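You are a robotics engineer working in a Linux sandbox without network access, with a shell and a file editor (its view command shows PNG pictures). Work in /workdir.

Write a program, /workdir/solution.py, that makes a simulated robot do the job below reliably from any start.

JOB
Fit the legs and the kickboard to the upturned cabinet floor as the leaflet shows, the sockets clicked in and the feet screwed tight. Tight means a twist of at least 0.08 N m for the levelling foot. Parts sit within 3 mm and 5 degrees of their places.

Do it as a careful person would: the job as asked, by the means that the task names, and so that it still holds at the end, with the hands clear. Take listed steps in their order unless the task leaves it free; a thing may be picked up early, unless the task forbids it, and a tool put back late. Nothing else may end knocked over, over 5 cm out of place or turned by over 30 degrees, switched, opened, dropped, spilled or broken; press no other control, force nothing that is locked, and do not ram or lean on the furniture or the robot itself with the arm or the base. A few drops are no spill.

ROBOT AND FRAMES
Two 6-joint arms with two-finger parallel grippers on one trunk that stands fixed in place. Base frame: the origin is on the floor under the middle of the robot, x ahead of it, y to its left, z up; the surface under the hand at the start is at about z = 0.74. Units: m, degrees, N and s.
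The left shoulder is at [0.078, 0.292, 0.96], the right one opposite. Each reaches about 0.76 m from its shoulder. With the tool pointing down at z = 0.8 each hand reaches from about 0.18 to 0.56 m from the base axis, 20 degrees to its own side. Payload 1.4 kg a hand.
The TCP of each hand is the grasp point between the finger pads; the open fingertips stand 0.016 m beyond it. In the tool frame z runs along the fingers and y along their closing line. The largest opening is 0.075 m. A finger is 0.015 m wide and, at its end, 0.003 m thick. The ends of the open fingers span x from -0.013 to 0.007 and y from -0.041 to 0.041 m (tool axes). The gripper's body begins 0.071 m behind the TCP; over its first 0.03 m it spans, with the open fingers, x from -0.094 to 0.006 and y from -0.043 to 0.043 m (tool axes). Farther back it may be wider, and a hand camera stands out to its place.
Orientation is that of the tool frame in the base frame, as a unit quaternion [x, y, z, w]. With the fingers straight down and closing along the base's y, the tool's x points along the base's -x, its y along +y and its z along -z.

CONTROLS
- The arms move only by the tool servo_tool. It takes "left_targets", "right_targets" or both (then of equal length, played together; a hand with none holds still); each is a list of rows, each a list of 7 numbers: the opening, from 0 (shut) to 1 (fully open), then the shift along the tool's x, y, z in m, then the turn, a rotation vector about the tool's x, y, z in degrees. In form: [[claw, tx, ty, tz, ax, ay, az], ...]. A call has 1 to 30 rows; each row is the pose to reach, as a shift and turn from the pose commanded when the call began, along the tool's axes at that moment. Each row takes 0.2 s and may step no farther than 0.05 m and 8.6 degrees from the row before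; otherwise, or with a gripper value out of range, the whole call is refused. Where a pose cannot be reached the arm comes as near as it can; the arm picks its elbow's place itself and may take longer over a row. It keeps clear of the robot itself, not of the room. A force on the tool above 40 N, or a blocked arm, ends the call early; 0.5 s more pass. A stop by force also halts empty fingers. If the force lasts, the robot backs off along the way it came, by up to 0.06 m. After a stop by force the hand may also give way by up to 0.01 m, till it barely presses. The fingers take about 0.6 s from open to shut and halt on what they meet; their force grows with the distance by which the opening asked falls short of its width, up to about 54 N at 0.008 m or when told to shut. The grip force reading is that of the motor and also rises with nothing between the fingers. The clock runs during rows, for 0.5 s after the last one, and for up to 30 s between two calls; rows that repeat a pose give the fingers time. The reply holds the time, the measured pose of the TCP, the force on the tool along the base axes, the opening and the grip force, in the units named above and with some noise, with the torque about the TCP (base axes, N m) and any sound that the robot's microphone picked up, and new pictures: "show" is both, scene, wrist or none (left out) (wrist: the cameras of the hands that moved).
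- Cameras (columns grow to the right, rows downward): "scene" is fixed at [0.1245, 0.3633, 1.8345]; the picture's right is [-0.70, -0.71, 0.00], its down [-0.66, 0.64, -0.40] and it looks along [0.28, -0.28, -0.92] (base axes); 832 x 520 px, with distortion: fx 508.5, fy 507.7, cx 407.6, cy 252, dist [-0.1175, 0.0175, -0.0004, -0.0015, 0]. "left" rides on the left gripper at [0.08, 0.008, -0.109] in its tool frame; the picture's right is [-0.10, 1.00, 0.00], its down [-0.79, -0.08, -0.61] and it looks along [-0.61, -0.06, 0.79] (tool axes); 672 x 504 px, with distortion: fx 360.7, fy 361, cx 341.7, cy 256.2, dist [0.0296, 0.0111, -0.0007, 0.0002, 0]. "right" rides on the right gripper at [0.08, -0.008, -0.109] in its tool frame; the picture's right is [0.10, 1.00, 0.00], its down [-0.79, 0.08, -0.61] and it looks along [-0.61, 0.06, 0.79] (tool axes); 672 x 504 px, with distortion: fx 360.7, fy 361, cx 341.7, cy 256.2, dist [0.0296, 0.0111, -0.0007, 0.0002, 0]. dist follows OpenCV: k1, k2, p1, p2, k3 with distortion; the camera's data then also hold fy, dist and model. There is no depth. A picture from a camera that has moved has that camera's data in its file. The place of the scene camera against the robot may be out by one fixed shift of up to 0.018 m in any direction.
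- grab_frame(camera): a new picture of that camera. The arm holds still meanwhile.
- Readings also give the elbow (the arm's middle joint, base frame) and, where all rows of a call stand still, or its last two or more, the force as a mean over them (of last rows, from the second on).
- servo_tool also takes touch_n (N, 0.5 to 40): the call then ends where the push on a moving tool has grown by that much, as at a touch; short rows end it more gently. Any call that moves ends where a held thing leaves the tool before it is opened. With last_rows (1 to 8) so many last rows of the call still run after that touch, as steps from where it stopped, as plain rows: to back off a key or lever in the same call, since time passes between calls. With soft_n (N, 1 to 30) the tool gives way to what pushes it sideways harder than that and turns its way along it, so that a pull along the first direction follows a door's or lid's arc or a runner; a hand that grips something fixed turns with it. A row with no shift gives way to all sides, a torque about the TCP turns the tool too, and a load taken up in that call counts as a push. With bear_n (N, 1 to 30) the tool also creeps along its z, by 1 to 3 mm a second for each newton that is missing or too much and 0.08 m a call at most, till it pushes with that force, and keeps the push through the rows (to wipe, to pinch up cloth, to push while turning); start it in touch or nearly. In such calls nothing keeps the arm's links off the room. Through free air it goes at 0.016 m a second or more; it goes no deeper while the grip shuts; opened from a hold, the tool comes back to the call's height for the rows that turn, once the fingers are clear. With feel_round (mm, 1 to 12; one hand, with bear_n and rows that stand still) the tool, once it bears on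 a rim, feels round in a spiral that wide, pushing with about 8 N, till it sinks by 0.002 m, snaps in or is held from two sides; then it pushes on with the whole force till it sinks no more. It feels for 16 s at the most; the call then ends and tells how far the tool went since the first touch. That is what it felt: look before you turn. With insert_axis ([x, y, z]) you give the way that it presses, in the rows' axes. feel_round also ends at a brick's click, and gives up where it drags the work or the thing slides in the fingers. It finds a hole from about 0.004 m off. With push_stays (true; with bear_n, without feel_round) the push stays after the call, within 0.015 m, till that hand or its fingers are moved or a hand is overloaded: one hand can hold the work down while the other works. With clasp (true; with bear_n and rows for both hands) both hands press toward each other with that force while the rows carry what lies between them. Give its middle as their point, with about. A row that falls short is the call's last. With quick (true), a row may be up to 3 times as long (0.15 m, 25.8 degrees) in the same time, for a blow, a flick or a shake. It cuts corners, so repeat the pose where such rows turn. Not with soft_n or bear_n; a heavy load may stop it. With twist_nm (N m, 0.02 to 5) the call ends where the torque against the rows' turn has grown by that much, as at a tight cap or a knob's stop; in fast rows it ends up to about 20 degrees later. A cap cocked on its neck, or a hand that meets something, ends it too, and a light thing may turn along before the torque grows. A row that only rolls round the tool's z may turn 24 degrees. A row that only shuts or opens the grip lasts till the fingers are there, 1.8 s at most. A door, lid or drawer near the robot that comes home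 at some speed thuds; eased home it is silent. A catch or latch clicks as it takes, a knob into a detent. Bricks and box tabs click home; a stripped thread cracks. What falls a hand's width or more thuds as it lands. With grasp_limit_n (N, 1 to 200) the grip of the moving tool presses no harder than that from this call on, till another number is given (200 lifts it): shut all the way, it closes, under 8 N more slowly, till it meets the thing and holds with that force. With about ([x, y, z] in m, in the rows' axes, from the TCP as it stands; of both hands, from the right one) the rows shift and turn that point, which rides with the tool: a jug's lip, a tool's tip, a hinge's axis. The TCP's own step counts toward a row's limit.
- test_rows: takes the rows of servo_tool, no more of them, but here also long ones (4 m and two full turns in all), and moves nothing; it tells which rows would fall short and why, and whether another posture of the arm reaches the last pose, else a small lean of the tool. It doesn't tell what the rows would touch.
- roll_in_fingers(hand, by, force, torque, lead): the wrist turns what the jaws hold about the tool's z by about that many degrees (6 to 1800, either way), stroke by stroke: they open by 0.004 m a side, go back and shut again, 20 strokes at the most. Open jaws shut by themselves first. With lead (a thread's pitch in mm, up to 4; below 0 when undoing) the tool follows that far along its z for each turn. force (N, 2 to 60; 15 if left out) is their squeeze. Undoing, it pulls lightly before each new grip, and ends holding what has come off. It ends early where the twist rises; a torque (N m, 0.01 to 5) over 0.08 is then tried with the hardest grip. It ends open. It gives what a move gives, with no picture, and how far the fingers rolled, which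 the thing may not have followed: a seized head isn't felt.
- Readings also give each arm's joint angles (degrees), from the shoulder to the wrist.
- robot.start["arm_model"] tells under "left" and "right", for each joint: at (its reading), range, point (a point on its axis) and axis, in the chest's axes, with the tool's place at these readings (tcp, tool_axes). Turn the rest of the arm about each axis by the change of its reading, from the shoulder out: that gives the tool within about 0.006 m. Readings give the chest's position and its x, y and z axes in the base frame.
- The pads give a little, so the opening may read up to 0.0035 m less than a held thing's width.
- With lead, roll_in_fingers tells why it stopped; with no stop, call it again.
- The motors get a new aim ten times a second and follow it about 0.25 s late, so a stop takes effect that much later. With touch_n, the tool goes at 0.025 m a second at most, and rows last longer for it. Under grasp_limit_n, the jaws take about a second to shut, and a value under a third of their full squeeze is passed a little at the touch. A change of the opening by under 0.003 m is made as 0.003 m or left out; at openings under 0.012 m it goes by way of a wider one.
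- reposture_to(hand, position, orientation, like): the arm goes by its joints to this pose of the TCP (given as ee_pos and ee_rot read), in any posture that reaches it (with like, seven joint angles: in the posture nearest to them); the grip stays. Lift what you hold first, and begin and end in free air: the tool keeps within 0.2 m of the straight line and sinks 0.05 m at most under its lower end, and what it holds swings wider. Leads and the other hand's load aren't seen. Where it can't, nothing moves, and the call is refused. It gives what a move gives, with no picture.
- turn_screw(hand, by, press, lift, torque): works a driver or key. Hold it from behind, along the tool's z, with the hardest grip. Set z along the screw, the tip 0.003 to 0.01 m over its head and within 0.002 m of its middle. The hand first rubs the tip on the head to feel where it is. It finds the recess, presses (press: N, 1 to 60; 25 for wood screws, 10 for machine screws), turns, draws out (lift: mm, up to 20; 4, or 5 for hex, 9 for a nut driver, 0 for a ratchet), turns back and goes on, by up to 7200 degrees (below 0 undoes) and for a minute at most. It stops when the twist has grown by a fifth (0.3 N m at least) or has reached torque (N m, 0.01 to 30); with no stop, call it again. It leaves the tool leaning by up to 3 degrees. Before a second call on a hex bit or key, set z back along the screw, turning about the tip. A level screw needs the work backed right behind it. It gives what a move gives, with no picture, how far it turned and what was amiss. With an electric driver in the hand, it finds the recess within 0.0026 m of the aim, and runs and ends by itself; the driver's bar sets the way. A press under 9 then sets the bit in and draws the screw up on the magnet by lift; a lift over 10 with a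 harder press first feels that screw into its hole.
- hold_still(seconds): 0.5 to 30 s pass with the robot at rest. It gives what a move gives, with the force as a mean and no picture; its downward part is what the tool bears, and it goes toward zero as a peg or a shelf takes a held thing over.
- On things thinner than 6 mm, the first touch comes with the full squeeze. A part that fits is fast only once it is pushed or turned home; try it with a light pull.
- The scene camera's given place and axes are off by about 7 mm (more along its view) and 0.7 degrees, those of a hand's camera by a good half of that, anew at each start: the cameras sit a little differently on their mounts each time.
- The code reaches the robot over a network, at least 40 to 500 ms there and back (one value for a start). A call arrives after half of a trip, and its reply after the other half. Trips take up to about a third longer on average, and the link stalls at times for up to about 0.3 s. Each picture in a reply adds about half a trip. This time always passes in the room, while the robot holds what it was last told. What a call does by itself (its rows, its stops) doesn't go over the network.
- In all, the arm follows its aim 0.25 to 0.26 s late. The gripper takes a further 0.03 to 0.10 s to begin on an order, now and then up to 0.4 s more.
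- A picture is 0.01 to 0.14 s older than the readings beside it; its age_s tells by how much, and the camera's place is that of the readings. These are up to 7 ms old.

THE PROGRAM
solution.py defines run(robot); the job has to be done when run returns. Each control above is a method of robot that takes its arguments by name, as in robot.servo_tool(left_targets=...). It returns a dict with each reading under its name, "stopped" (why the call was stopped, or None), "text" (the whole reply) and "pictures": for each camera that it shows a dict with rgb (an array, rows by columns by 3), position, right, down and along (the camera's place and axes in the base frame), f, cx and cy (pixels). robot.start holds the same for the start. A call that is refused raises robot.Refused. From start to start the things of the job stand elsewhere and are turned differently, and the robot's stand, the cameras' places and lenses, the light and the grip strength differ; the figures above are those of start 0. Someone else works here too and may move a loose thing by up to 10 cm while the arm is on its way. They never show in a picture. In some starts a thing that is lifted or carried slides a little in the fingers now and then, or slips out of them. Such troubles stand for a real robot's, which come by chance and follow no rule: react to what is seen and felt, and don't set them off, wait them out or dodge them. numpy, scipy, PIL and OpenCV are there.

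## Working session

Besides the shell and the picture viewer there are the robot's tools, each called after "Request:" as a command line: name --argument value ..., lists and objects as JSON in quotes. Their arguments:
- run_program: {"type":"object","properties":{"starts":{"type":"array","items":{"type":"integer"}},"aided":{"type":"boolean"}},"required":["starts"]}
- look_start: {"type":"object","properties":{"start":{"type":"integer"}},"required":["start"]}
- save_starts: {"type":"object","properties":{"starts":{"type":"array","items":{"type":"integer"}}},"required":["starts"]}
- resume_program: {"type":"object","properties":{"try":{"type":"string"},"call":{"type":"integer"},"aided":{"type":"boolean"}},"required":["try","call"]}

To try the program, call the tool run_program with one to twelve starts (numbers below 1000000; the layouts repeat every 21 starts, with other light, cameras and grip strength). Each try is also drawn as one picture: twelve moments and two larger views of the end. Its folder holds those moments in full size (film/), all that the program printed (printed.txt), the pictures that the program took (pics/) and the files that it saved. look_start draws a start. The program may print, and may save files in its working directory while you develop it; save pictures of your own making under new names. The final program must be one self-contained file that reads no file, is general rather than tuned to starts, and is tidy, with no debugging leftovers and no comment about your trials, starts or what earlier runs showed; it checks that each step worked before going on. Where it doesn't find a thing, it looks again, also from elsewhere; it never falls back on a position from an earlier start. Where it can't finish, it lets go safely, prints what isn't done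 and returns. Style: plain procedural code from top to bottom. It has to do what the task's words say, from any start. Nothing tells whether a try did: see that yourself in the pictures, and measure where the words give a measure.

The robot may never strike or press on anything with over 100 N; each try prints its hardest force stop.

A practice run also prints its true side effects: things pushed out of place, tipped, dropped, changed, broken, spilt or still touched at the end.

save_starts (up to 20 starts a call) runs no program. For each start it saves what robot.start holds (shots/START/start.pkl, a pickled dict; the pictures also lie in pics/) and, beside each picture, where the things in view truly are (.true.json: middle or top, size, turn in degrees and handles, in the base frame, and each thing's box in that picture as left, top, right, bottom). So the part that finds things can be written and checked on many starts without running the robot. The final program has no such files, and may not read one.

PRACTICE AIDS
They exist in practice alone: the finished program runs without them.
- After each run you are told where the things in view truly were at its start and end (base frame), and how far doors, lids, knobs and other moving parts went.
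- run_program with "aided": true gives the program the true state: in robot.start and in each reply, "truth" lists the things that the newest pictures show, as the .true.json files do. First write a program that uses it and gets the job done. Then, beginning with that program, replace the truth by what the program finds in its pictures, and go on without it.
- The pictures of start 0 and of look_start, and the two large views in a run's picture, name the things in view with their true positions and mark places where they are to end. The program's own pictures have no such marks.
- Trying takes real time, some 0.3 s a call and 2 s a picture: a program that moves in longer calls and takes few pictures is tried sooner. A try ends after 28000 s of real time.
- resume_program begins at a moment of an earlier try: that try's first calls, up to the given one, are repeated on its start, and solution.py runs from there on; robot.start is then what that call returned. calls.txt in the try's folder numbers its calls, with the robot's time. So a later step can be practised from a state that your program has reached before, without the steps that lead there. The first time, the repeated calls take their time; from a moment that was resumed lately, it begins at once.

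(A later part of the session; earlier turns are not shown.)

```bash
cd /workdir && cat src/p60_grasping.py src/p70_fitting.py src/p80_board.py
```

```text
# ---------------------------------------------------------------- planning moves

PAD = np.array([-0.002, 0.0, 0.008])
# Per part: its width in the fingers, how low on it their tips may go, the least height of the
# pads' middle, and the grip force.
HOLDS = {"socket": (0.046, 0.0185, 0.027, 200), "leg": (0.032, 0.05, 0.06, 200),
         "clip": (0.042, 0.003, 0.008, 22), "foot": (0.053, 0.042, 0.054, 200),
         "board": (0.016, 0.093, 0.1, 200)}
# Per part: its height over the floor when it is home, how far above that it enters, and how
# far off it may be there.
FITS = {"socket": (-0.010, 0.010, 0.0013), "leg": (0.0057, 0.0223, 0.002),
        "clip": (0.028, 0.073, 0.0013), "foot": (0.0703, 0.030, 0.002),
        "board": (0.0, 0.032, 0.002)}
# Per part: in how many turns it fits, the most that the hand may slant while fitting it, and the
# most strain.
LIMITS = {"socket": (4, 29, 0.2), "leg": (4, 41, 0.34), "clip": (1, 41, 0.34),
          "foot": (12, 41, 0.34), "board": (1, 91, 0.9)}
SIDE_REST = {"socket": 105 * DEG, "leg": 90 * DEG, "foot": 71 * DEG}


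def open_width(kind):
    return float(np.clip(HOLDS[kind][0] + 0.02, 0.045, WIDEST))


def grips_of(kind):
    """Tool poses, in a part's frame, that hold it."""
    alongs, yaws, pitches = [0], np.arange(0, 360, 7.5), np.arange(-135, 136, 5)
    if kind == "clip":
        yaws, pitches = yaws[np.abs(yaws % 180 - 90) < 24], np.arange(-40, 61, 4)
    if kind == "board":
        alongs, yaws, pitches = np.arange(-150, 151, 10), [0, 180], np.arange(-90, 91, 3)
    along, yaw, pitch = np.array(list(product(alongs, yaws * np.array(DEG), pitches * DEG))).T
    turns = hand_turn(yaw, pitch)
    depth = -(turns @ (np.array([(-0.010, 0, 0.016), (0.007, 0, 0.016)]) - PAD).T)[:, 2].min(1)
    height = np.maximum(HOLDS[kind][1] + depth, HOLDS[kind][2])
    grips = frame(turns, np.c_[along * MM, 0 * along, height]) @ frame(place=-PAD)
    balls = hand_balls(HOLDS[kind][0] + 0.004)
    gap = distance_to({"kind": kind, "pose": np.eye(4)}, apply(grips, balls[:, :3])) - balls[:, 3]
    return grips[(gap.min(1) > 0) & (gap[:, -len(BODY_BALLS):].min(1) > 0.003)]


GRIPS = {kind: grips_of(kind) for kind in HOLDS}


def home_of(kind, seat, turn=0.0):
    """A part's fitted pose in the floor's frame."""
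    place = np.array([0, 0.0985, 0]) if kind == "board" else SEATS[seat]
    return frame(rot_z(turn), place + FITS[kind][0] * UP)


def backed_off(tools, distance):
    """Tool poses drawn back, halfway between straight up and along the fingers."""
    return shifted(tools, distance * unit(UP - tools[..., :3, 2]))


def strain(hand, tools, opening, things, rise=0.035, slack=0.0):
    """What it costs the hand to work at each tool pose and over it; infinite where it can't.

    With a slack of 1, the margins that a plan keeps may be used up.
    """
    shape, tools = tools.shape[:-2], tools.reshape(-1, 4, 4)
    q, above = joints_for(hand, tools), joints_for(hand, shifted(tools, rise * UP))
    keep = np.nonzero(np.minimum(leeway(q) - 1.5 * DEG, leeway(above) + DEG) > -3.5 * DEG * slack)[0]
    gap = np.full(len(tools), 1.0)
    for postures in (q, joints_for(hand, backed_off(tools, 0.025)), above):
        for part in np.array_split(keep, len(keep) // 4000 + 1) if len(keep) else []:
            gap[part] = np.minimum(gap[part], clearance(hand, postures[part], opening, things))
        keep = keep[gap[keep] > -0.003 * slack]
    cost = np.full(len(tools), np.inf)
    q, wrist = q[keep], chain(hand, q[keep])[1][:, 3:5, :2]
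    cost[keep] = (np.linalg.norm(wrist - apply(tools[keep], PAD)[:, None, :2], axis=-1).sum(1)
                  + 0.02 * np.abs(q[:, 5]) + 0.03 * np.maximum(1 - leeway(q) / (10 * DEG), 0)
                  + 0.5 * np.maximum(48 * DEG - np.minimum(q, above[keep])[:, 2], 0)
                  + 15 * np.maximum(0.003 - gap[keep], 0))
    return cost.reshape(shape)


def turns_of(kind):
    return np.arange(LIMITS[kind][0]) * 2 * np.pi / LIMITS[kind][0]


def seat_costs(hand, thing, seat, grips, slack=0.0):
    """Per turn of the part and grip, the cost of fitting it at a seat."""
    kind = thing["kind"]
    things = [t for t in obstacles(thing) if t.get("seat") != seat or kind in ("leg", "board")]
    upright = grips[:, 2, 2] < -np.cos((LIMITS[kind][1] + 8 * slack) * DEG)
    costs = np.full((LIMITS[kind][0], len(grips)), np.inf)
    tools = (WORLD["floor"]["pose"] @ home_of(kind, seat, turns_of(kind)))[:, None] @ grips[upright]
    costs[:, upright] = strain(hand, tools, open_width(kind), things, FITS[kind][1] + 0.012, slack)
    return np.where(costs < LIMITS[kind][2] + 0.2 * slack, costs, np.inf)


def pick_costs(hand, thing, poses, grips):
    """Per pose of a part and grip, the cost of taking it up or putting it down there."""
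    tools = poses[..., None, :, :] @ grips
    slant = np.abs(tools[..., 2, 1])
    level = slant < np.sin(8 * DEG)
    costs = np.full(level.shape, np.inf)
    costs[level] = 0.4 * strain(hand, tools[level], open_width(thing["kind"]), obstacles(thing))
    return costs + 0.4 * slant


def is_fallen(thing):
    return tilt_of(thing["pose"]) > 20 * DEG


def rest_poses(thing):
    """Poses on the free middle of the cabinet floor in which a part can be put down."""
    kind, pose = thing["kind"], thing["pose"]
    spots = apply(WORLD["floor"]["pose"], box((-0.035, 0.035), (-0.075, -0.025, 0.025, 0.075), [0]))
    for other in obstacles(thing, WORLD["floor"]):
        spots = spots[distance_to(other, spots + 0.02 * UP) > 0.045]
    tilts = [np.eye(3)]
    if is_fallen(thing) and kind in SIDE_REST:
        tilts.append(rot_x(SIDE_REST[kind]) @ rot_z(np.arctan2(pose[2, 0], pose[2, 1])))
    poses = np.array([resting(kind, rot_z(yaw * DEG) @ tilt)
                      for tilt in tilts for yaw in range(0, 360, 15)])
    poses = shifted(poses, -middle_of({"kind": kind, "pose": poses}) * (1, 1, 0))
    return shifted(poses, spots[:, None]).reshape(-1, 4, 4)


def some_of(costs, count):
    """Indices of some cheap choices, not all alike."""
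    order = np.argsort(costs + WORLD["random"].uniform(0, 0.06, len(costs)))[:count]
    return order[np.isfinite(costs[order])]


def staged_plan(thing, picks, fits):
    """The first move of the cheapest way to a seat that puts the part down on the way."""
    poses, grips = rest_poses(thing), GRIPS[thing["kind"]]
    level = np.nonzero(np.abs((thing["pose"] @ grips)[:, 2, 1]) < np.sin(4 * DEG))[0]
    chosen = {hand: np.unique(np.concatenate([some_of(picks[hand], 60), some_of(fits[hand], 90),
                                              level if is_fallen(thing) else level[:0]]))
              for hand in HANDS}
    rests = {hand: pick_costs(hand, thing, poses, grips[chosen[hand]]) for hand in HANDS}
    to_go = np.full(len(poses), np.inf)
    for _ in range(3):
        onward = {hand: np.minimum(fits[hand][chosen[hand]], 0.3 + (rests[hand] + to_go[:, None])
                                   .min(0, initial=np.inf)) for hand in HANDS}
        to_go = np.min([(rests[hand] + onward[hand]).min(1, initial=np.inf) for hand in HANDS], 0)
    plan = {"cost": np.inf}
    for hand in HANDS:
        total = picks[hand][chosen[hand]] + rests[hand] + to_go[:, None]
        if total.min(initial=np.inf) < plan["cost"]:
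            pose, grip = peak(-total)
            plan = {"cost": total.min(), "hand": hand, "thing": thing, "seat": None,
                    "pose": poses[pose], "grip": grips[chosen[hand][grip]]}
    return plan


def plan_move(things, seats):
    """The next move: share the parts out to the seats, and serve the farthest seat first."""
    kind = things[0]["kind"]
    picks = [{hand: pick_costs(hand, thing, thing["pose"], GRIPS[kind]) + 0.15 * thing.get(hand, 0)
              for hand in HANDS} for thing in things]
    fits = [{hand: seat_costs(hand, things[0], seat, GRIPS[kind]).min(0) for hand in HANDS}
            for seat in seats]
    direct = np.array([[[pick[hand] + fit[hand] for hand in HANDS] for fit in fits] for pick in picks])
    staged = np.array([[1 + min(min(pick[hand].min() for hand in HANDS), 5)] for pick in picks])
    table = np.minimum(direct.min((2, 3)), staged)
    ahead = apply(WORLD["floor"]["pose"], SEATS[seats])[:, 0]
    for i, j in sorted(zip(*linear_sum_assignment(table)), key=lambda pair: -ahead[pair[1]]):
        if table[i, j] < staged[i, 0]:
            side, grip = peak(-direct[i, j])
            return {"cost": table[i, j], "hand": HANDS[side], "thing": things[i], "seat": seats[j],
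                    "grip": GRIPS[kind][grip]}
        if table[i, j] < 5:
            plan = staged_plan(things[i], picks[i], fits[j])
            if np.isfinite(plan["cost"]):
                return plan
    raise RuntimeError("no hand can take a %s to its place" % kind)


# ---------------------------------------------------------------- taking parts up and putting them down

def measure(view, thing, slack, reaches=(22, 11, 5, 3, 2)):
    fit = fit_turned([view], thing, slack, reaches)
    dbg_fit("m", [view], [thing], drawn(thing), fit)  #D
    return fit


def standing(pose, height):
    return frame(rot_z(yaw_of(pose)), (*pose[:2, 3], height))


def sight_part(view, thing, reaches=(22, 11, 5, 3, 2)):
    """Where a view has a part that is at rest."""
    fit = measure(view, thing, np.r_[0.02, 0.02, 0.002, 0.003, 0.003, 0.2], reaches)
    if fit["share"] < 0.58:
        raise RuntimeError("a %s isn't where it was" % thing["kind"])
    return fit["pose"]


def reach(hand, tool, **options):
    """Come to a tool pose from nearby, again if the joints stop short."""
    for _ in range(3):
        reply = run_in(hand, joints_for(hand, tool), **options)
        if np.linalg.norm(tool_now(hand)[:3, 3] - tool[:3, 3]) < 0.0025:
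            break
    return reply


def grasp(hand, kind):
    set_claw(hand, 0.0, 6, grasp_limit_n=HOLDS[kind][3])
    dbg_arm("shut", hand)  #D
    if abs(ARMS[hand]["opening"] + 0.001 - HOLDS[kind][0]) > 0.004:
        set_claw(hand, open_width(kind))
        raise RuntimeError("the fingers missed the %s" % kind)


def pick(plan):
    """Take a part up, looking at it on the way down. Tells whether it was where the plan had it."""
    hand, thing = plan["hand"], plan["thing"]
    kind, expected = thing["kind"], thing["pose"]
    park(other_hand(hand))
    reply = travel(hand, joints_for(hand, backed_off(expected @ plan["grip"], 0.05)),
                   claw=open_width(kind) / WIDEST, rest=2, show="wrist")
    pose = sight_part(hand_view(hand, reply), thing)
    thing["pose"] = frame(pose[:3, :3], (*pose[:2, 3], expected[2, 3]))
    change = step_between(expected, thing["pose"])
    if np.linalg.norm(change[:3]) > 0.007 or (
            kind != "foot" and not is_fallen(thing) and abs(change[5]) > 12 * DEG):
        return False
    tool = frame(expected[:3, :3], pose[:3, 3]) @ plan["grip"]
    if kind == "clip":
        tool = pose @ plan["grip"]
    unhindered(hand, glide(hand, backed_off(tool, 0.02), 0.3, rest=0))
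    view = hand_view(hand, reach(hand, tool, show="wrist"))
    dbg_arm("at grasp", hand, tool)  #D
    pose = sight_part(view, dict(thing, pose=pose), (12, 5, 3, 2)) if False else pose
    grasp(hand, kind)
    grip = inverse(tool_now(hand)) @ pose
    grip[1, 3] -= apply(grip, apply(plan["grip"], PAD))[1]
    ARMS[hand]["held"] = {"thing": thing, "grip": grip}
    unhindered(hand, glide(hand, shifted(tool_now(hand), 0.035 * UP)))
    return True


def part_now(hand):
    return tool_now(hand) @ ARMS[hand]["held"]["grip"]


def tool_for(hand, part):
    return part @ inverse(ARMS[hand]["held"]["grip"])


def let_go(hand, rise):
    """Open without strain on the part, and draw the hand up. Returns the view from there."""
    thing = ARMS[hand]["held"]["thing"]
    follow(hand, posture(hand), free=False)
    thing["pose"], tool = part_now(hand), tool_now(hand)
    ARMS[hand]["held"] = None
    set_claw(hand, open_width(thing["kind"]))
    dbg_arm("open", hand, tool)  #D
    goal = next(pose for pose in (shifted(tool, rise * UP), backed_off(tool, rise), tool)
                if pose is tool or leeway(joints_for(hand, pose)) > -2 * DEG)
    return hand_view(hand, glide(hand, goal, 0.4, rest=2, show="wrist"))


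# ---------------------------------------------------------------- fitting parts

SURE = {"socket": 0.82, "leg": 0.82, "clip": 0.72, "foot": 0.72}


def fitted(kind, seat):
    return next((t for t in WORLD["things"] if t["kind"] == kind and t.get("seat") == seat), None)


def floor_near(view, seat, others):
    """The floor's pose as a view has it, weighted toward one seat."""
    things = floor_things(WORLD["floor"]["pose"])
    things.insert(0, things.pop(seat + 1))
    things += [t for t in obstacles() if "seat" in t and t["kind"] in ("socket", "leg")]
    others = drawn(WORLD["floor"], *things) + others
    fit = fit_edges([view], things, others, np.r_[0.006, 0.006, 0.002, 0.005, 0.005, 0.02],
                    (10, 5, 3, 2))
    dbg_fit("floor", [view], things, others, fit)  #D
    if fit["share"] < 0.55 or fit["count"] < 25:
        raise RuntimeError("the cabinet floor isn't where it was")
    move_floor(standing(fit["pose"], FLOOR_TOP) @ frame(place=-SEATS[seat]))
    return fit["pose"] @ frame(place=-SEATS[seat])


def sight_home(view, seat, target):
    """The held part's fitted pose as a view has it; target gives it in the floor's frame."""
    held = ARMS[view["hand"]]["held"]
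    held["thing"]["pose"] = view["tool"] @ held["grip"]
    return floor_near(view, seat, [held["thing"]]) @ target


def measure_grip(view, search=True):
    """Find how the part sits in the fingers; it may have slid or swung. Tells if it was found."""
    held = ARMS[view["hand"]]["held"]
    kind, fits = held["thing"]["kind"], []
    slides = np.arange(0, 0.043 if kind == "leg" else 0.015, 0.007)
    for swing, slide in product((0, 10, -10, 20, -20), slides) if search else [(0, 0)]:
        pose = view["tool"] @ frame(rot_y(swing * DEG)) @ held["grip"]
        thing = {"kind": kind, "pose": shifted(pose, -slide * UP)}
        fits.append(measure(view, thing, np.r_[0.004, 0.004, 0.004, 0.04, 0.04, 0.05]))
        if fits[-1]["share"] > SURE[kind]:
            break
    fit = max(fits, key=lambda fit: fit["share"])
    found = fit["share"] > SURE[kind] - 0.2 * search
    if found:
        held["grip"] = inverse(view["tool"]) @ fit["pose"]
    return found


def over(home, height):
    return home @ frame(place=np.multiply.outer(height, UP))


def showing_place(hand, part):
    """A posture near to that pose of the held part, where its outline shows best."""
    held = ARMS[hand]["held"]
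    shifts = prism(circle(0.06, 10), 0, 0.015)
    postures = joints_for(hand, tool_for(hand, shifted(part, shifts)))
    scores = np.where((leeway(postures) > -2 * DEG) & (room(hand, postures) > 0.008), 0.0, -1.0)
    for k in np.nonzero(scores == 0)[0]:
        view = view_from(hand, postures[k])
        thing = {"kind": held["thing"]["kind"], "pose": view["tool"] @ held["grip"]}
        channels = visible_edges(view, [thing], drawn(), 10)[2]
        scores[k] = (1 / (channels ** 2).sum(1)).sum()
    return postures[scores.argmax()]


def line_up(hand, home):
    """Measure the held part beside its seat."""
    kind = ARMS[hand]["held"]["thing"]["kind"]
    goal = showing_place(hand, over(home, FITS[kind][1] + 0.018))
    view = hand_view(hand, travel(hand, goal, rest=2, show="wrist"))
    if not measure_grip(view):
        raise RuntimeError("the %s isn't in the fingers as it was" % kind)
    if height_over(hand, home) < FITS[kind][1] + 0.01:
        glide(hand, shifted(tool_now(hand), (FITS[kind][1] + 0.02 - height_over(hand, home)) * UP))


def hover(hand, seat, target, home):
    """Bring the held part to just over the rim. Returns its fitted pose and whether it is true.

    The second joint alone lets the part down the last bit, so the part waits on that joint's arc.
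    """
    kind = ARMS[hand]["held"]["thing"]["kind"]
    rim = over(home, FITS[kind][1])
    drop = jacobian(hand, posture(hand), rim[:3, 3])[:3, 1]
    drop /= -drop[2]
    reply = run_in(hand, joints_for(hand, tool_for(hand, shifted(rim, -0.0025 * drop))), show="wrist")
    for trims in range(4):
        view = hand_view(hand, reply)
        if kind == "socket":
            measure_grip(view, False)
        home = sight_home(view, seat, target)
        place = part_now(hand)[:3, 3]
        miss = place - over(home, FITS[kind][1])[:3, 3]
        height, miss = miss[2], miss + miss[2] * drop
        dbg("hover", kind, trims, height / MM, (miss / MM).round(1))  #D
        if height < 0.005 and np.linalg.norm(miss) < FITS[kind][2]:
            return home, True
        if trims == 3 or not 0.0005 < height < 0.005 or np.linalg.norm(miss) > 0.005:
            return home, False
        reply = trim(hand, place, miss, show="wrist")


def enter(hand, seat, turn):
    """Let the held part down on its seat until it sinks in. Returns its fitted pose."""
    kind = ARMS[hand]["held"]["thing"]["kind"]
    rim, depth = FITS[kind][1], 0.005 if kind == "socket" else 0.008
    target = home_of(kind, seat, turn)
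    if kind in ("clip", "foot"):
        leg = inverse(WORLD["floor"]["pose"]) @ fitted("leg", seat)["pose"]
        target[:2, 3] = apply(leg, 0.095 * UP)[:2]
    home = WORLD["floor"]["pose"] @ target
    for attempt in range(12):
        if attempt % 4 == 0:
            if attempt:
                glide(hand, shifted(tool_now(hand), 0.018 * UP), 0.3)
            line_up(hand, home)
        home, true = hover(hand, seat, target, home)
        if not true:
            continue
        follow(hand, posture(hand) + (0, 0.7 * DEG, 0, 0, 0, 0), free=False)
        dbg_part("dropped", hand, over(home, rim))  #D
        view = hand_view(hand, lower(hand, home, rim - depth, 0, show="wrist"))
        home = sight_home(view, seat, target)
        miss = apply(inverse(over(home, rim)), part_now(hand)[:3, 3])
        dbg_part("landed %d" % attempt, hand, over(home, rim))  #D
        if miss[2] < -0.4 * depth or (kind == "socket" and np.hypot(*miss[:2]) < 0.0008):
            return home
    raise RuntimeError("the %s doesn't go into its place" % kind)


def lower(hand, home, height, force, side=0.0, step=0.002, **options):
    """Take the held part down to a height over its fitted pose, with a push of that force."""
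    start = height_over(hand, home)
    heights = np.linspace(start, height, int(abs(start - height) / step) + 3)[1:]
    postures = joints_for(hand, tool_for(hand, over(home, heights)))
    load = jacobian(hand, postures[-1], home[:3, 3])[:3].T @ (side - force * UP)
    reply = follow(hand, postures, 1.0, load=load, free=False, rest=2, **options)
    dbg_part("lower %.0f %s" % (height / MM, force), hand, home)  #D
    return reply


def height_over(hand, home):
    return apply(inverse(home), part_now(hand)[:3, 3])[2]


def widest_stroke(hand, top, things):
    """Tool turns for the widest clockwise stroke about a foot, with as little pitch as will do."""
    bearing = bearing_of(hand, top)
    best, most = [], 0
    for pitch in np.arange(0, 42, 4) * DEG:
        turns = hand_turn(bearing + np.arange(90, -91, -6) * DEG, pitch)
        tools = frame(turns, top) @ frame(place=-PAD)
        labels, count = ndimage.label(strain(hand, tools, WIDEST, things, 0.012) < 0.4)
        for label in range(1, count + 1):
            worth = (labels == label).sum() * np.exp(-pitch / (45 * DEG))
            if worth > most:
                best, most = turns[labels == label], worth
    return best


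# ---------------------------------------------------------------- the kickboard

def leaned(pose, lean):
    """The board's pose when its top is drawn toward the robot, within the play of its stand."""
    pivot = frame(place=0.012 * UP)
    return pose @ pivot @ frame(rot_x(np.sign(pose[0, 1]) * lean)) @ inverse(pivot)


def board_plan(board):
    leans = np.arange(0, 7, 2) * DEG
    best = None
    for hand in HANDS:
        costs = pick_costs(hand, board, leaned(board["pose"], leans)) + 0.4 * leans[:, None]
        costs = costs + seat_costs(hand, board, 0)[1] + 2 * np.abs(apply(GRIPS["board"], PAD)[:, 0])
        lean, grip = np.unravel_index(costs.argmin(), costs.shape)
        if costs.min() < (best["cost"] if best else np.inf):
            best = {"hand": hand, "thing": board, "cost": costs.min(), "lean": leans[lean],
                    "grip": GRIPS["board"][grip]}
    return best


def take_board(plan):
    hand, board = plan["hand"], plan["thing"]
    pose = leaned(board["pose"], plan["lean"])
    tool = pose @ plan["grip"]
    travel(hand, joints_for(hand, backed_off(tool, 0.04)), claw=0.6)
    run_in(hand, joints_for(hand, tool))
    dbg_arm("caged", hand, tool)  #D
    set_claw(hand, 0.0, 6, grasp_limit_n=HOLDS["board"][3], show="both")
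    dbg_arm("shut", hand, tool)  #D
    if abs(ARMS[hand]["opening"] + 0.001 - HOLDS["board"][0]) > 0.004:
        raise RuntimeError("the fingers missed the board")
    grip = inverse(plan["grip"])
    ARMS[hand]["held"] = {"thing": board, "grip": grip}
    loosen(hand, 1.0)
    weight = jacobian(hand, posture(hand), apply(pose, 0.057 * UP))[:3].T @ (4 * UP)
    ARMS[hand]["drag"][:, 0] += weight / STIFFNESS
    goal = shifted(tool_now(hand), 0.045 * UP)
    unhindered(hand, glide(hand, goal, 0.15, show="both", rest=3))
    dbg_arm("lifted", hand, goal)  #D


def best_lookout(hand, things, points):
    """A clear posture from which the camera measures the things best at these points."""
    postures = lookouts(hand, points.mean(0), (0.2, 0.36), 2500)
    postures = postures[room(hand, postures) > 0.035][:40]
    doubts = []
    for q in postures:
        view = view_from(hand, q)
        doubt = 0.0
        for group in things:
            edges, normals, _ = visible_edges(view, group, drawn(*sum(things, [])) + sum(
                (other for other in things if other is not group), []), 4, 8.0)
            rows = edge_rows(view, edges, normals, points.mean(0))
            spreads = np.linalg.inv(rows.T @ rows + np.diag(spread(20, 5) ** -2))
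            for point in points - points.mean(0):
                carry = np.c_[np.eye(3), np.cross(point, np.eye(3))]
                doubt += np.trace(carry @ spreads @ carry.T)
        doubts.append(doubt)
    if not doubts:
        raise RuntimeError("the %s camera has no place to look from" % hand)
    dbg("lookout", len(doubts), np.sqrt(np.sort(doubts)[:3] / len(points)) / MM)  #D
    return postures[np.argmin(doubts)]


def floor_group():
    return floor_things(WORLD["floor"]["pose"]) + [
        t for t in obstacles() if "seat" in t and t["kind"] in ("socket", "leg")]


def watch_board(hand):
    """Measure the held board against the floor with the other hand's camera."""
    view = hand_view(other_hand(hand))
    held = ARMS[hand]["held"]
    board = dict(held["thing"], pose=part_now(hand))
    floor = floor_near(view, 2, [board])
    fit = measure(view, board, spread(10, 4))
    if fit["share"] < 0.55:
        raise RuntimeError("the board isn't in the fingers as it was")
    pose = WORLD["floor"]["pose"] @ inverse(floor) @ fit["pose"]
    held["grip"] = inverse(tool_now(hand)) @ pose
    return WORLD["floor"]["pose"] @ home_of("board", 0)
```

```bash
cd /workdir && cat hooks.py build.py exp5.py exp6.py exp7.py exp8.py
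```

```text
import pickle as _pk, time as _time, traceback as _tb, os as _os
np.set_printoptions(suppress=True,linewidth=250,precision=2)
cv2.setNumThreads(1)
_OUT=open('out.txt','w'); _LOG=open('log.pkl','wb'); _N=[0,0]; _os.makedirs('fits',exist_ok=True)
def dbg(*a):
    _OUT.write('%d %.0fs '%(_N[0],WORLD['reply']['clock'])+' '.join('%g'%round(x,2) if isinstance(x,float) else str(x) for x in a)+'\n'); _OUT.flush()
def mmd(step): return np.r_[np.asarray(step[:3])/MM,np.asarray(step[3:])/DEG].round(1)
_KNOWN=('_ee_pos','_ee_rot','_wrist_force','_mean force','_wrist_torque','_opening','_grasp_force','_joint angles','_elbow',' z of')
class _Proxy:
    def __init__(s,r):
        s.r=r; s.start=r.start; s.Refused=r.Refused
        _pk.dump(('start',{a:({c:{x:y for x,y in p.items() if x!='rgb'} for c,p in b.items()} if a=='pictures' else b) for a,b in r.start.items()}),_LOG)
    def __getattr__(s,name):
        def f(**k):
            r=getattr(s.r,name)(**k); _N[0]+=1
            for c,p in r.get('pictures',{}).items(): p['call']=(_N[0],c)
            slim={a:({c:{x:y for x,y in p.items() if x!='rgb'} for c,p in b.items()} if a=='pictures' else b) for a,b in r.items()}
            _pk.dump(('call',_N[0],name,k,slim),_LOG); _LOG.flush()
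            ex={a:b for a,b in r.items() if not a.endswith(_KNOWN) and a not in ('text','clock','truth','pictures','chest position','chest axes','stops so far') and b is not None}
            if ex: dbg('!',name,ex)
            return r
        return f
_make_view=make_view
def make_view(picture,pose,white):
    v=_make_view(picture,pose,white); v['call']=picture.get('call'); v['white']=np.array(white); return v
def slim_view(v): return {k:x for k,x in v.items() if k!='rgb'}
def _draw(view,things,others,size=300):
    pts,n,c=visible_edges(view,list(things),list(others),2,2.0); U=project(view,pts)
    im=(255*np.clip(view['rgb']*.85,0,1)**.6).astype(np.uint8)
    m=project(view,apply(things[0]['pose'],np.vstack([p['points'] for p in SHAPES[things[0]['kind']]]))); m=np.clip(m,0,im.shape[1::-1]); lo,hi=m.min(0),m.max(0); c=(lo+hi)/2; half=max(hi-lo)/2+15
    if half>150: size*=2
    scale=size/2/half; o=c-half
    im=cv2.warpAffine(im,np.array([[scale,0,-o[0]*scale],[0,scale,-o[1]*scale]]),(size,size),flags=cv2.INTER_CUBIC)
    for u in (U-o)*scale: cv2.circle(im,(int(u[0]*16),int(u[1]*16)),10,(255,0,0),-1,cv2.LINE_AA,4)
    return np.ascontiguousarray(im[::-1,::-1]) if view.get('hand') else im
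def dbg_fit(tag,views,things,others,fit):
    ch=fit['pose']@inverse(things[0]['pose']); placed=[{'kind':t['kind'],'pose':ch@t['pose']} for t in things]
    sd=np.sqrt(np.diag(np.linalg.inv(fit['info']+np.diag(spread(50,20)**-2.))))
    dbg('fit',tag,things[0]['kind'],'%.2f'%fit['share'],fit['count'],'d',mmd(step_between(things[0]['pose'],fit['pose'])),'sd',mmd(sd),'at',(fit['pose'][:3,3]/MM).round(1),'%.1f'%(yaw_of(fit['pose'])/DEG),'%.1f'%(tilt_of(fit['pose'])/DEG))
    _pk.dump(('fit',_N[0],tag,[slim_view(v) for v in views],[dict(t) for t in things],[dict(t) for t in others],fit),_LOG); _LOG.flush()
    _N[1]+=1; im=_draw(views[-1],placed,others); cv2.putText(im,'%d %s %.2f'%(_N[0],tag,fit['share']),(3,14),0,.45,(255,255,0),1)
    cv2.imwrite('fits/%04d_%03d_%s_%s.jpg'%(_N[0],_N[1],tag,things[0]['kind']),im[...,::-1])
def dbg_arm(tag,hand,goal=None):
    a=ARMS[hand]; r=WORLD['reply']; T=tool_now(hand)
    dbg(tag,hand[0],'tcp',(T[:3,3]/MM).round(1),*(['err',mmd(step_between(goal,T))] if goal is not None else []),'lag',((a['aim']-a['q'])/DEG).round(1),'F',np.round(r.get(hand+'_mean force',r[hand+'_wrist_force']),1),'T',r[hand+'_wrist_torque'],'o',round(a['opening']/MM,1),r[hand+'_grasp_force'])
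def dbg_state(tag=''):
    arms={h:dict(a,picture={k:v for k,v in a['picture'].items() if k!='rgb'}) for h,a in ARMS.items()}
    _pk.dump(('state',_N[0],_pk.dumps(({k:v for k,v in WORLD.items() if k not in ('robot','reply','views')},arms,STANCE)),tag),_LOG); _LOG.flush(); dbg('STATE',tag)
_STATE=None
def restore(robot):
    import base64
    w,a,st=_pk.loads(base64.b64decode(_STATE[1])); _N[0]=_STATE[0]; WORLD.update(w,robot=robot,reply=robot.start,views=[]); ARMS.update(a); STANCE.update(st)
    for x in ARMS.values(): x['picture']['rgb']=np.zeros((504,672,3),np.uint8)
    dbg('RESUMED')
def _logged(run):
    def wrapped(robot):
        t=_time.process_time()
        try: run(_Proxy(robot))
        except Exception: _OUT.write(_tb.format_exc()); print('CRASH',_tb.format_exc()[-100:])
        dbg_state(); _OUT.write('cpu %.0f s\n'%(_time.process_time()-t)); _OUT.flush()
    return wrapped
_KINDS={'cabinet leg':'leg','leg socket':'socket','levelling foot':'foot','plinth clip':'clip','cabinet floor':'floor','green kickboard':'board'}
def truth_things(reply):
    out=[]
    tr=reply['truth']
    for t in tr:
        k=_KINDS.get(t['name'])
        if not k: continue
        T=frame(rot_z(t['yaw']*DEG),[*t['centre'][:2],t['foot_top_z'][0]])
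        if k=='floor': T[2,3]=.756
        if k=='board': T=T@frame(place=(0,.0045,0))
        if k=='clip': T=T@frame(place=(0,-.0115,0))
        out.append({'kind':k,'pose':T,'tilt':t['tilt']})
    return out
def dbg_truth(kind,near,reply=None):
    r=reply or WORLD['reply']
    if 'truth' not in r: return
    c=[t for t in r['truth'] if _KINDS.get(t['name'])==kind]
    if c:
        t=min(c,key=lambda t:np.linalg.norm(np.array(t['centre'][:2])-near[:2])); dbg('   truth',kind,t['centre'],t['foot_top_z'],'yaw',t['yaw'],'tilt',t['tilt'])
def dbg_part(tag,hand,T):
    a=ARMS[hand]; r=WORLD['reply']
    dbg(tag,'err',*mmd(step_between(T,part_now(hand))),'lag',*((a['aim']-a['q'])/DEG).round(1),'F',*np.round(r.get(hand+'_mean force',r[hand+'_wrist_force']),0),'T',*r[hand+'_wrist_torque'])
def dbg_views(views):
    _pk.dump(('views',_N[0],[slim_view(v) for v in views]),_LOG); _LOG.flush()
def dbg_world():
    dbg('WORLD',' '.join('%s%s%s'%(t['kind'],(middle_of(t)/MM).round().astype(int).tolist(),'' if tilt_of(t['pose'])<.1 else 't%.0f'%(tilt_of(t['pose'])/DEG)) for t in WORLD['things'] if 'seat' not in t))
import sys,glob,re,pickle,base64
# build.py release | build.py dev [extra.py ..] [RUN:CALL]
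src=''.join(open(f).read() for f in sorted(glob.glob('/workdir/src/p*.py')))
if sys.argv[1]=='release':
    src=''.join(l for l in src.splitlines(True) if not l.rstrip().endswith('#D')).rstrip()+'\n'
else:
    src+='\n'+open('/workdir/hooks.py').read()
    for a in sys.argv[2:]:
        if ':' in a:
            run,n=a.split(':'); f=open(f'/workdir/runs/{run}/log.pkl','rb')
            while True:
                l=pickle.load(f)
                if l[0]=='state' and l[1]==int(n): break
            src+='\n_STATE=(%d,%r)\n'%(l[1],base64.b64encode(l[2]))
        else: src+='\n'+open(a).read()
    src+='\nrun=_logged(run)\n'
compile(src,'solution.py','exec'); open('/workdir/solution.py','w').write(src); print(len(src.splitlines()),'lines')
def setup(robot,hands):
    begin(robot)
    for h in HANDS:
        v=hand_view(h,robot.start); fit=sight_floor(v)
        if fit and not WORLD['floor']: know_floor(v,fit)
    th=truth_things(robot.start)
    WORLD['things']+=[t for t in th if t['kind']!='floor']
    for h in HANDS: park(h)
    for h in hands:
        calibration_tour(h); park(h)
    retruth()
    dbg('floor',WORLD['floor']['pose'][:3,3]/MM,yaw_of(WORLD['floor']['pose'])/DEG); dbg_truth('floor',np.zeros(2),robot.start)
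    WORLD['views']=[]
def retruth():
    th=truth_things(send('left',np.array([ARMS['left']['aim']]),show='scene'))
    G=WORLD['floor']['pose']@inverse([t for t in th if t['kind']=='floor'][0]['pose'])
    keep=[t for t in WORLD['things'] if 'seat' in t]
    new=[dict(t,pose=G@t['pose']) for t in th if t['kind']!='floor']
    WORLD['things']=[WORLD['floor']]+keep+[t for t in new if not any(k['kind']==t['kind'] and np.linalg.norm(k['pose'][:2,3]-t['pose'][:2,3])<.02 for k in keep)]
def bring(kind,seats):
    for k in range(5):
        p=direct_plan([t for t in WORLD['things'] if t['kind']==kind and 'seat' not in t],seats)
        if not p: dbg('NO PLAN',kind,seats); return None,None,None
        h=p['hand']; dbg('PLAN',kind,p['seat'],h,joints_for(h,p['thing']['pose']@p['grip'])/DEG)
        park(other_hand(h))
        try:
            if pick(p): return h,p['seat'],enter(h,p['seat'],p['turn'])
        except RuntimeError as e:
            dbg('RETRY',str(e))
            if ARMS[h]['held']: raise
            set_claw(h,WIDEST); park(h); retruth()
def done(h,seat,home,rise):
    t=ARMS[h]['held']['thing']; v=let_go(h,rise); dbg_truth(t['kind'],home[:2,3]); t.update(seat=seat); 
    f=measure(v,t,spread(3,3)); dbg('HOME ERR',mmd(step_between(home,f['pose']))); t['pose']=home
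    dbg_state(t['kind'])
def free(kind,seats): return [s for s in seats if not fitted(kind,s)]
def run(robot):
    if _STATE: restore(robot)
    else: setup(robot,HANDS); dbg_state('setup')
    for k in range(2):
        if not free('socket',(2,3)): break
        h,seat,home=bring('socket',free('socket',(2,3))); WORLD['sounds']=''
        if not h: continue
        for f in (8,16,22,28,34):
            lower(h,home,-.0005,f)
            if 'snap' in WORLD['sounds']: break
        done(h,seat,home,.045)
    for k in range(2):
        if not free('leg',(2,3)): break
        h,seat,home=bring('leg',free('leg',(2,3)))
        if not h: continue
        for z,f in ((.002,0),(-.001,4)): lower(h,home,z,f)
        done(h,seat,home,.06)
    for k in range(2):
        if not free('clip',(2,3)): break
        h,seat,home=bring('clip',free('clip',(2,3)))
        if not h: continue
        for z,f in ((.03,0),(.005,0),(-.001,4)): lower(h,home,z,f)
        done(h,seat,home,.11)
    h,seat,home=bring('foot',[3])
    for z,f in ((.02,0),(.014,0),(.01,0)): lower(h,home,z,f,show='wrist'); dbg_truth('foot',home[:2,3])
    done(h,seat,home,.03)
def run(robot):
    restore(robot)
    h='right'; t=fitted('foot',3); home=t['pose'].copy(); z=.0113; n=0
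    for k in range(12):
        top=over(home,z+.055)[:3,3]
        b=np.arctan2(*(top-SHOULDER[h])[1::-1]); turns=hand_turn(b+np.arange(66,-67,-6)*DEG,20*DEG)
        tools=frame(turns,top)@frame(place=-PAD)
        if not k: dbg('stroke',joints_for(h,tools[[0,-1]])/DEG,strain(h,tools,.075,obstacles(t,fitted('leg',3)),.012))
        set_claw(h,.075,grasp_limit_n=15)
        if not k: glide(h,tools[len(tools)//2])
        r=follow(h,joints_for(h,tools[::-1] if k else tools[len(tools)//2::-1]),rest=2,show='wrist')
        dbg_truth('foot',home[:2,3]); dbg_truth('clip',home[:2,3])
        tr=[x for x in r['truth'] if 'foot' in x['name'] and x['foot_top_z'][0]>.8]; z=tr[0]['foot_top_z'][0]-.8267
        set_claw(h,0,6)
        r=follow(h,joints_for(h,tools),free=False,rest=2,twist_nm=.15); dbg_arm('turned',h,tools[-1])
        if r['stopped']:
            n+=1
            if z<.0015: break
    dbg_state('tight')
    r=set_claw(h,0,4,show='wrist'); dbg_truth('foot',home[:2,3]); dbg_truth('leg',home[:2,3])
    set_claw(h,0,6,grasp_limit_n=200)
    T=tool_now(h)
    for a in (1,2,3,4,6,8,10,12,15,18,22):
        G=frame(rot_z(-a*DEG),top)@frame(place=-top)@T
        r=follow(h,joints_for(h,G),free=False,rest=3,show='wrist'); dbg_arm('twist %d'%a,h,G); dbg_truth('foot',home[:2,3])
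    set_claw(h,.075,show='wrist'); dbg_truth('foot',home[:2,3])
def err(tag,h,home): dbg(tag,mmd(step_between(np.eye(4),inverse(home)@part_now(h))),'lag',((ARMS[h]['aim']-ARMS[h]['q'])/DEG).round(1))
def run(robot):
    restore(robot)
    for h in HANDS: park(h)
    b=[t for t in WORLD['things'] if t['kind']=='board'][0]
    p=board_plan(b); p['lean']=max(p['lean'],6*DEG); h=p['hand']; w=other_hand(h); dbg('PLAN',h,p['cost'],p['lean']/DEG,joints_for(h,leaned(b['pose'],p['lean'])@p['grip'])/DEG,apply(p['grip'],PAD))
    take_board(p)
    home=WORLD['floor']['pose']@home_of('board',0)
    start=home@frame(place=(0,.02,.04))
    travel(h,joints_for(h,tool_for(h,start)),.4,show='both'); dbg_truth('board',home[:2,3])
    bb=dict(b,pose=part_now(h))
    travel(w,best_lookout(w,[[bb],floor_group()],apply(home,[(-.115,0,.035),(.115,0,.035)])),rest=2)
    home=watch_board(h); err('first',h,home); dbg_state('board')
    for k in range(4):
        run_in(h,joints_for(h,tool_for(h,home@frame(place=(0,.005,.032))))); err('run_in',h,home)
        home=watch_board(h); err('seen',h,home)
        m=step_between(np.eye(4),inverse(home)@part_now(h))
        if abs(m[0])<.0015 and abs(m[5])<.6*DEG and abs(m[4])<1*DEG: break
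    side=-1.5*home[:3,1]
    for z,f in ((.028,0),(.022,0),(.014,0),(.006,0),(-.001,2)):
        lower(h,home@frame(place=(0,-.0013 if z>.01 else 0,0)),z,f,side*(z>.01),step=.001); err('lowered %d'%(z*1000),h,home); home=watch_board(h); err('seen',h,home)
    let_go(h,.04); send(h,np.array([ARMS[h]['aim']]),show='both'); dbg_truth('board',home[:2,3])
def run(robot):
    begin(robot)
    for h in HANDS:
        v=hand_view(h,robot.start); fit=sight_floor(v)
        if fit and not WORLD['floor']: know_floor(v,fit)
    for h in HANDS: park(h)
    for h in HANDS:
        calibration_tour(h); WORLD['views']+=survey_tour(h); park(h)
    _pk.dump(('views',_N[0],[slim_view(place_view(v)) for v in WORLD['views']]),_LOG)
    send('left',np.array([ARMS['left']['aim']]),show='scene')
    dbg('floor',WORLD['floor']['pose'][:3,3]/MM,yaw_of(WORLD['floor']['pose'])/DEG); dbg_truth('floor',np.zeros(2),robot.start)
```

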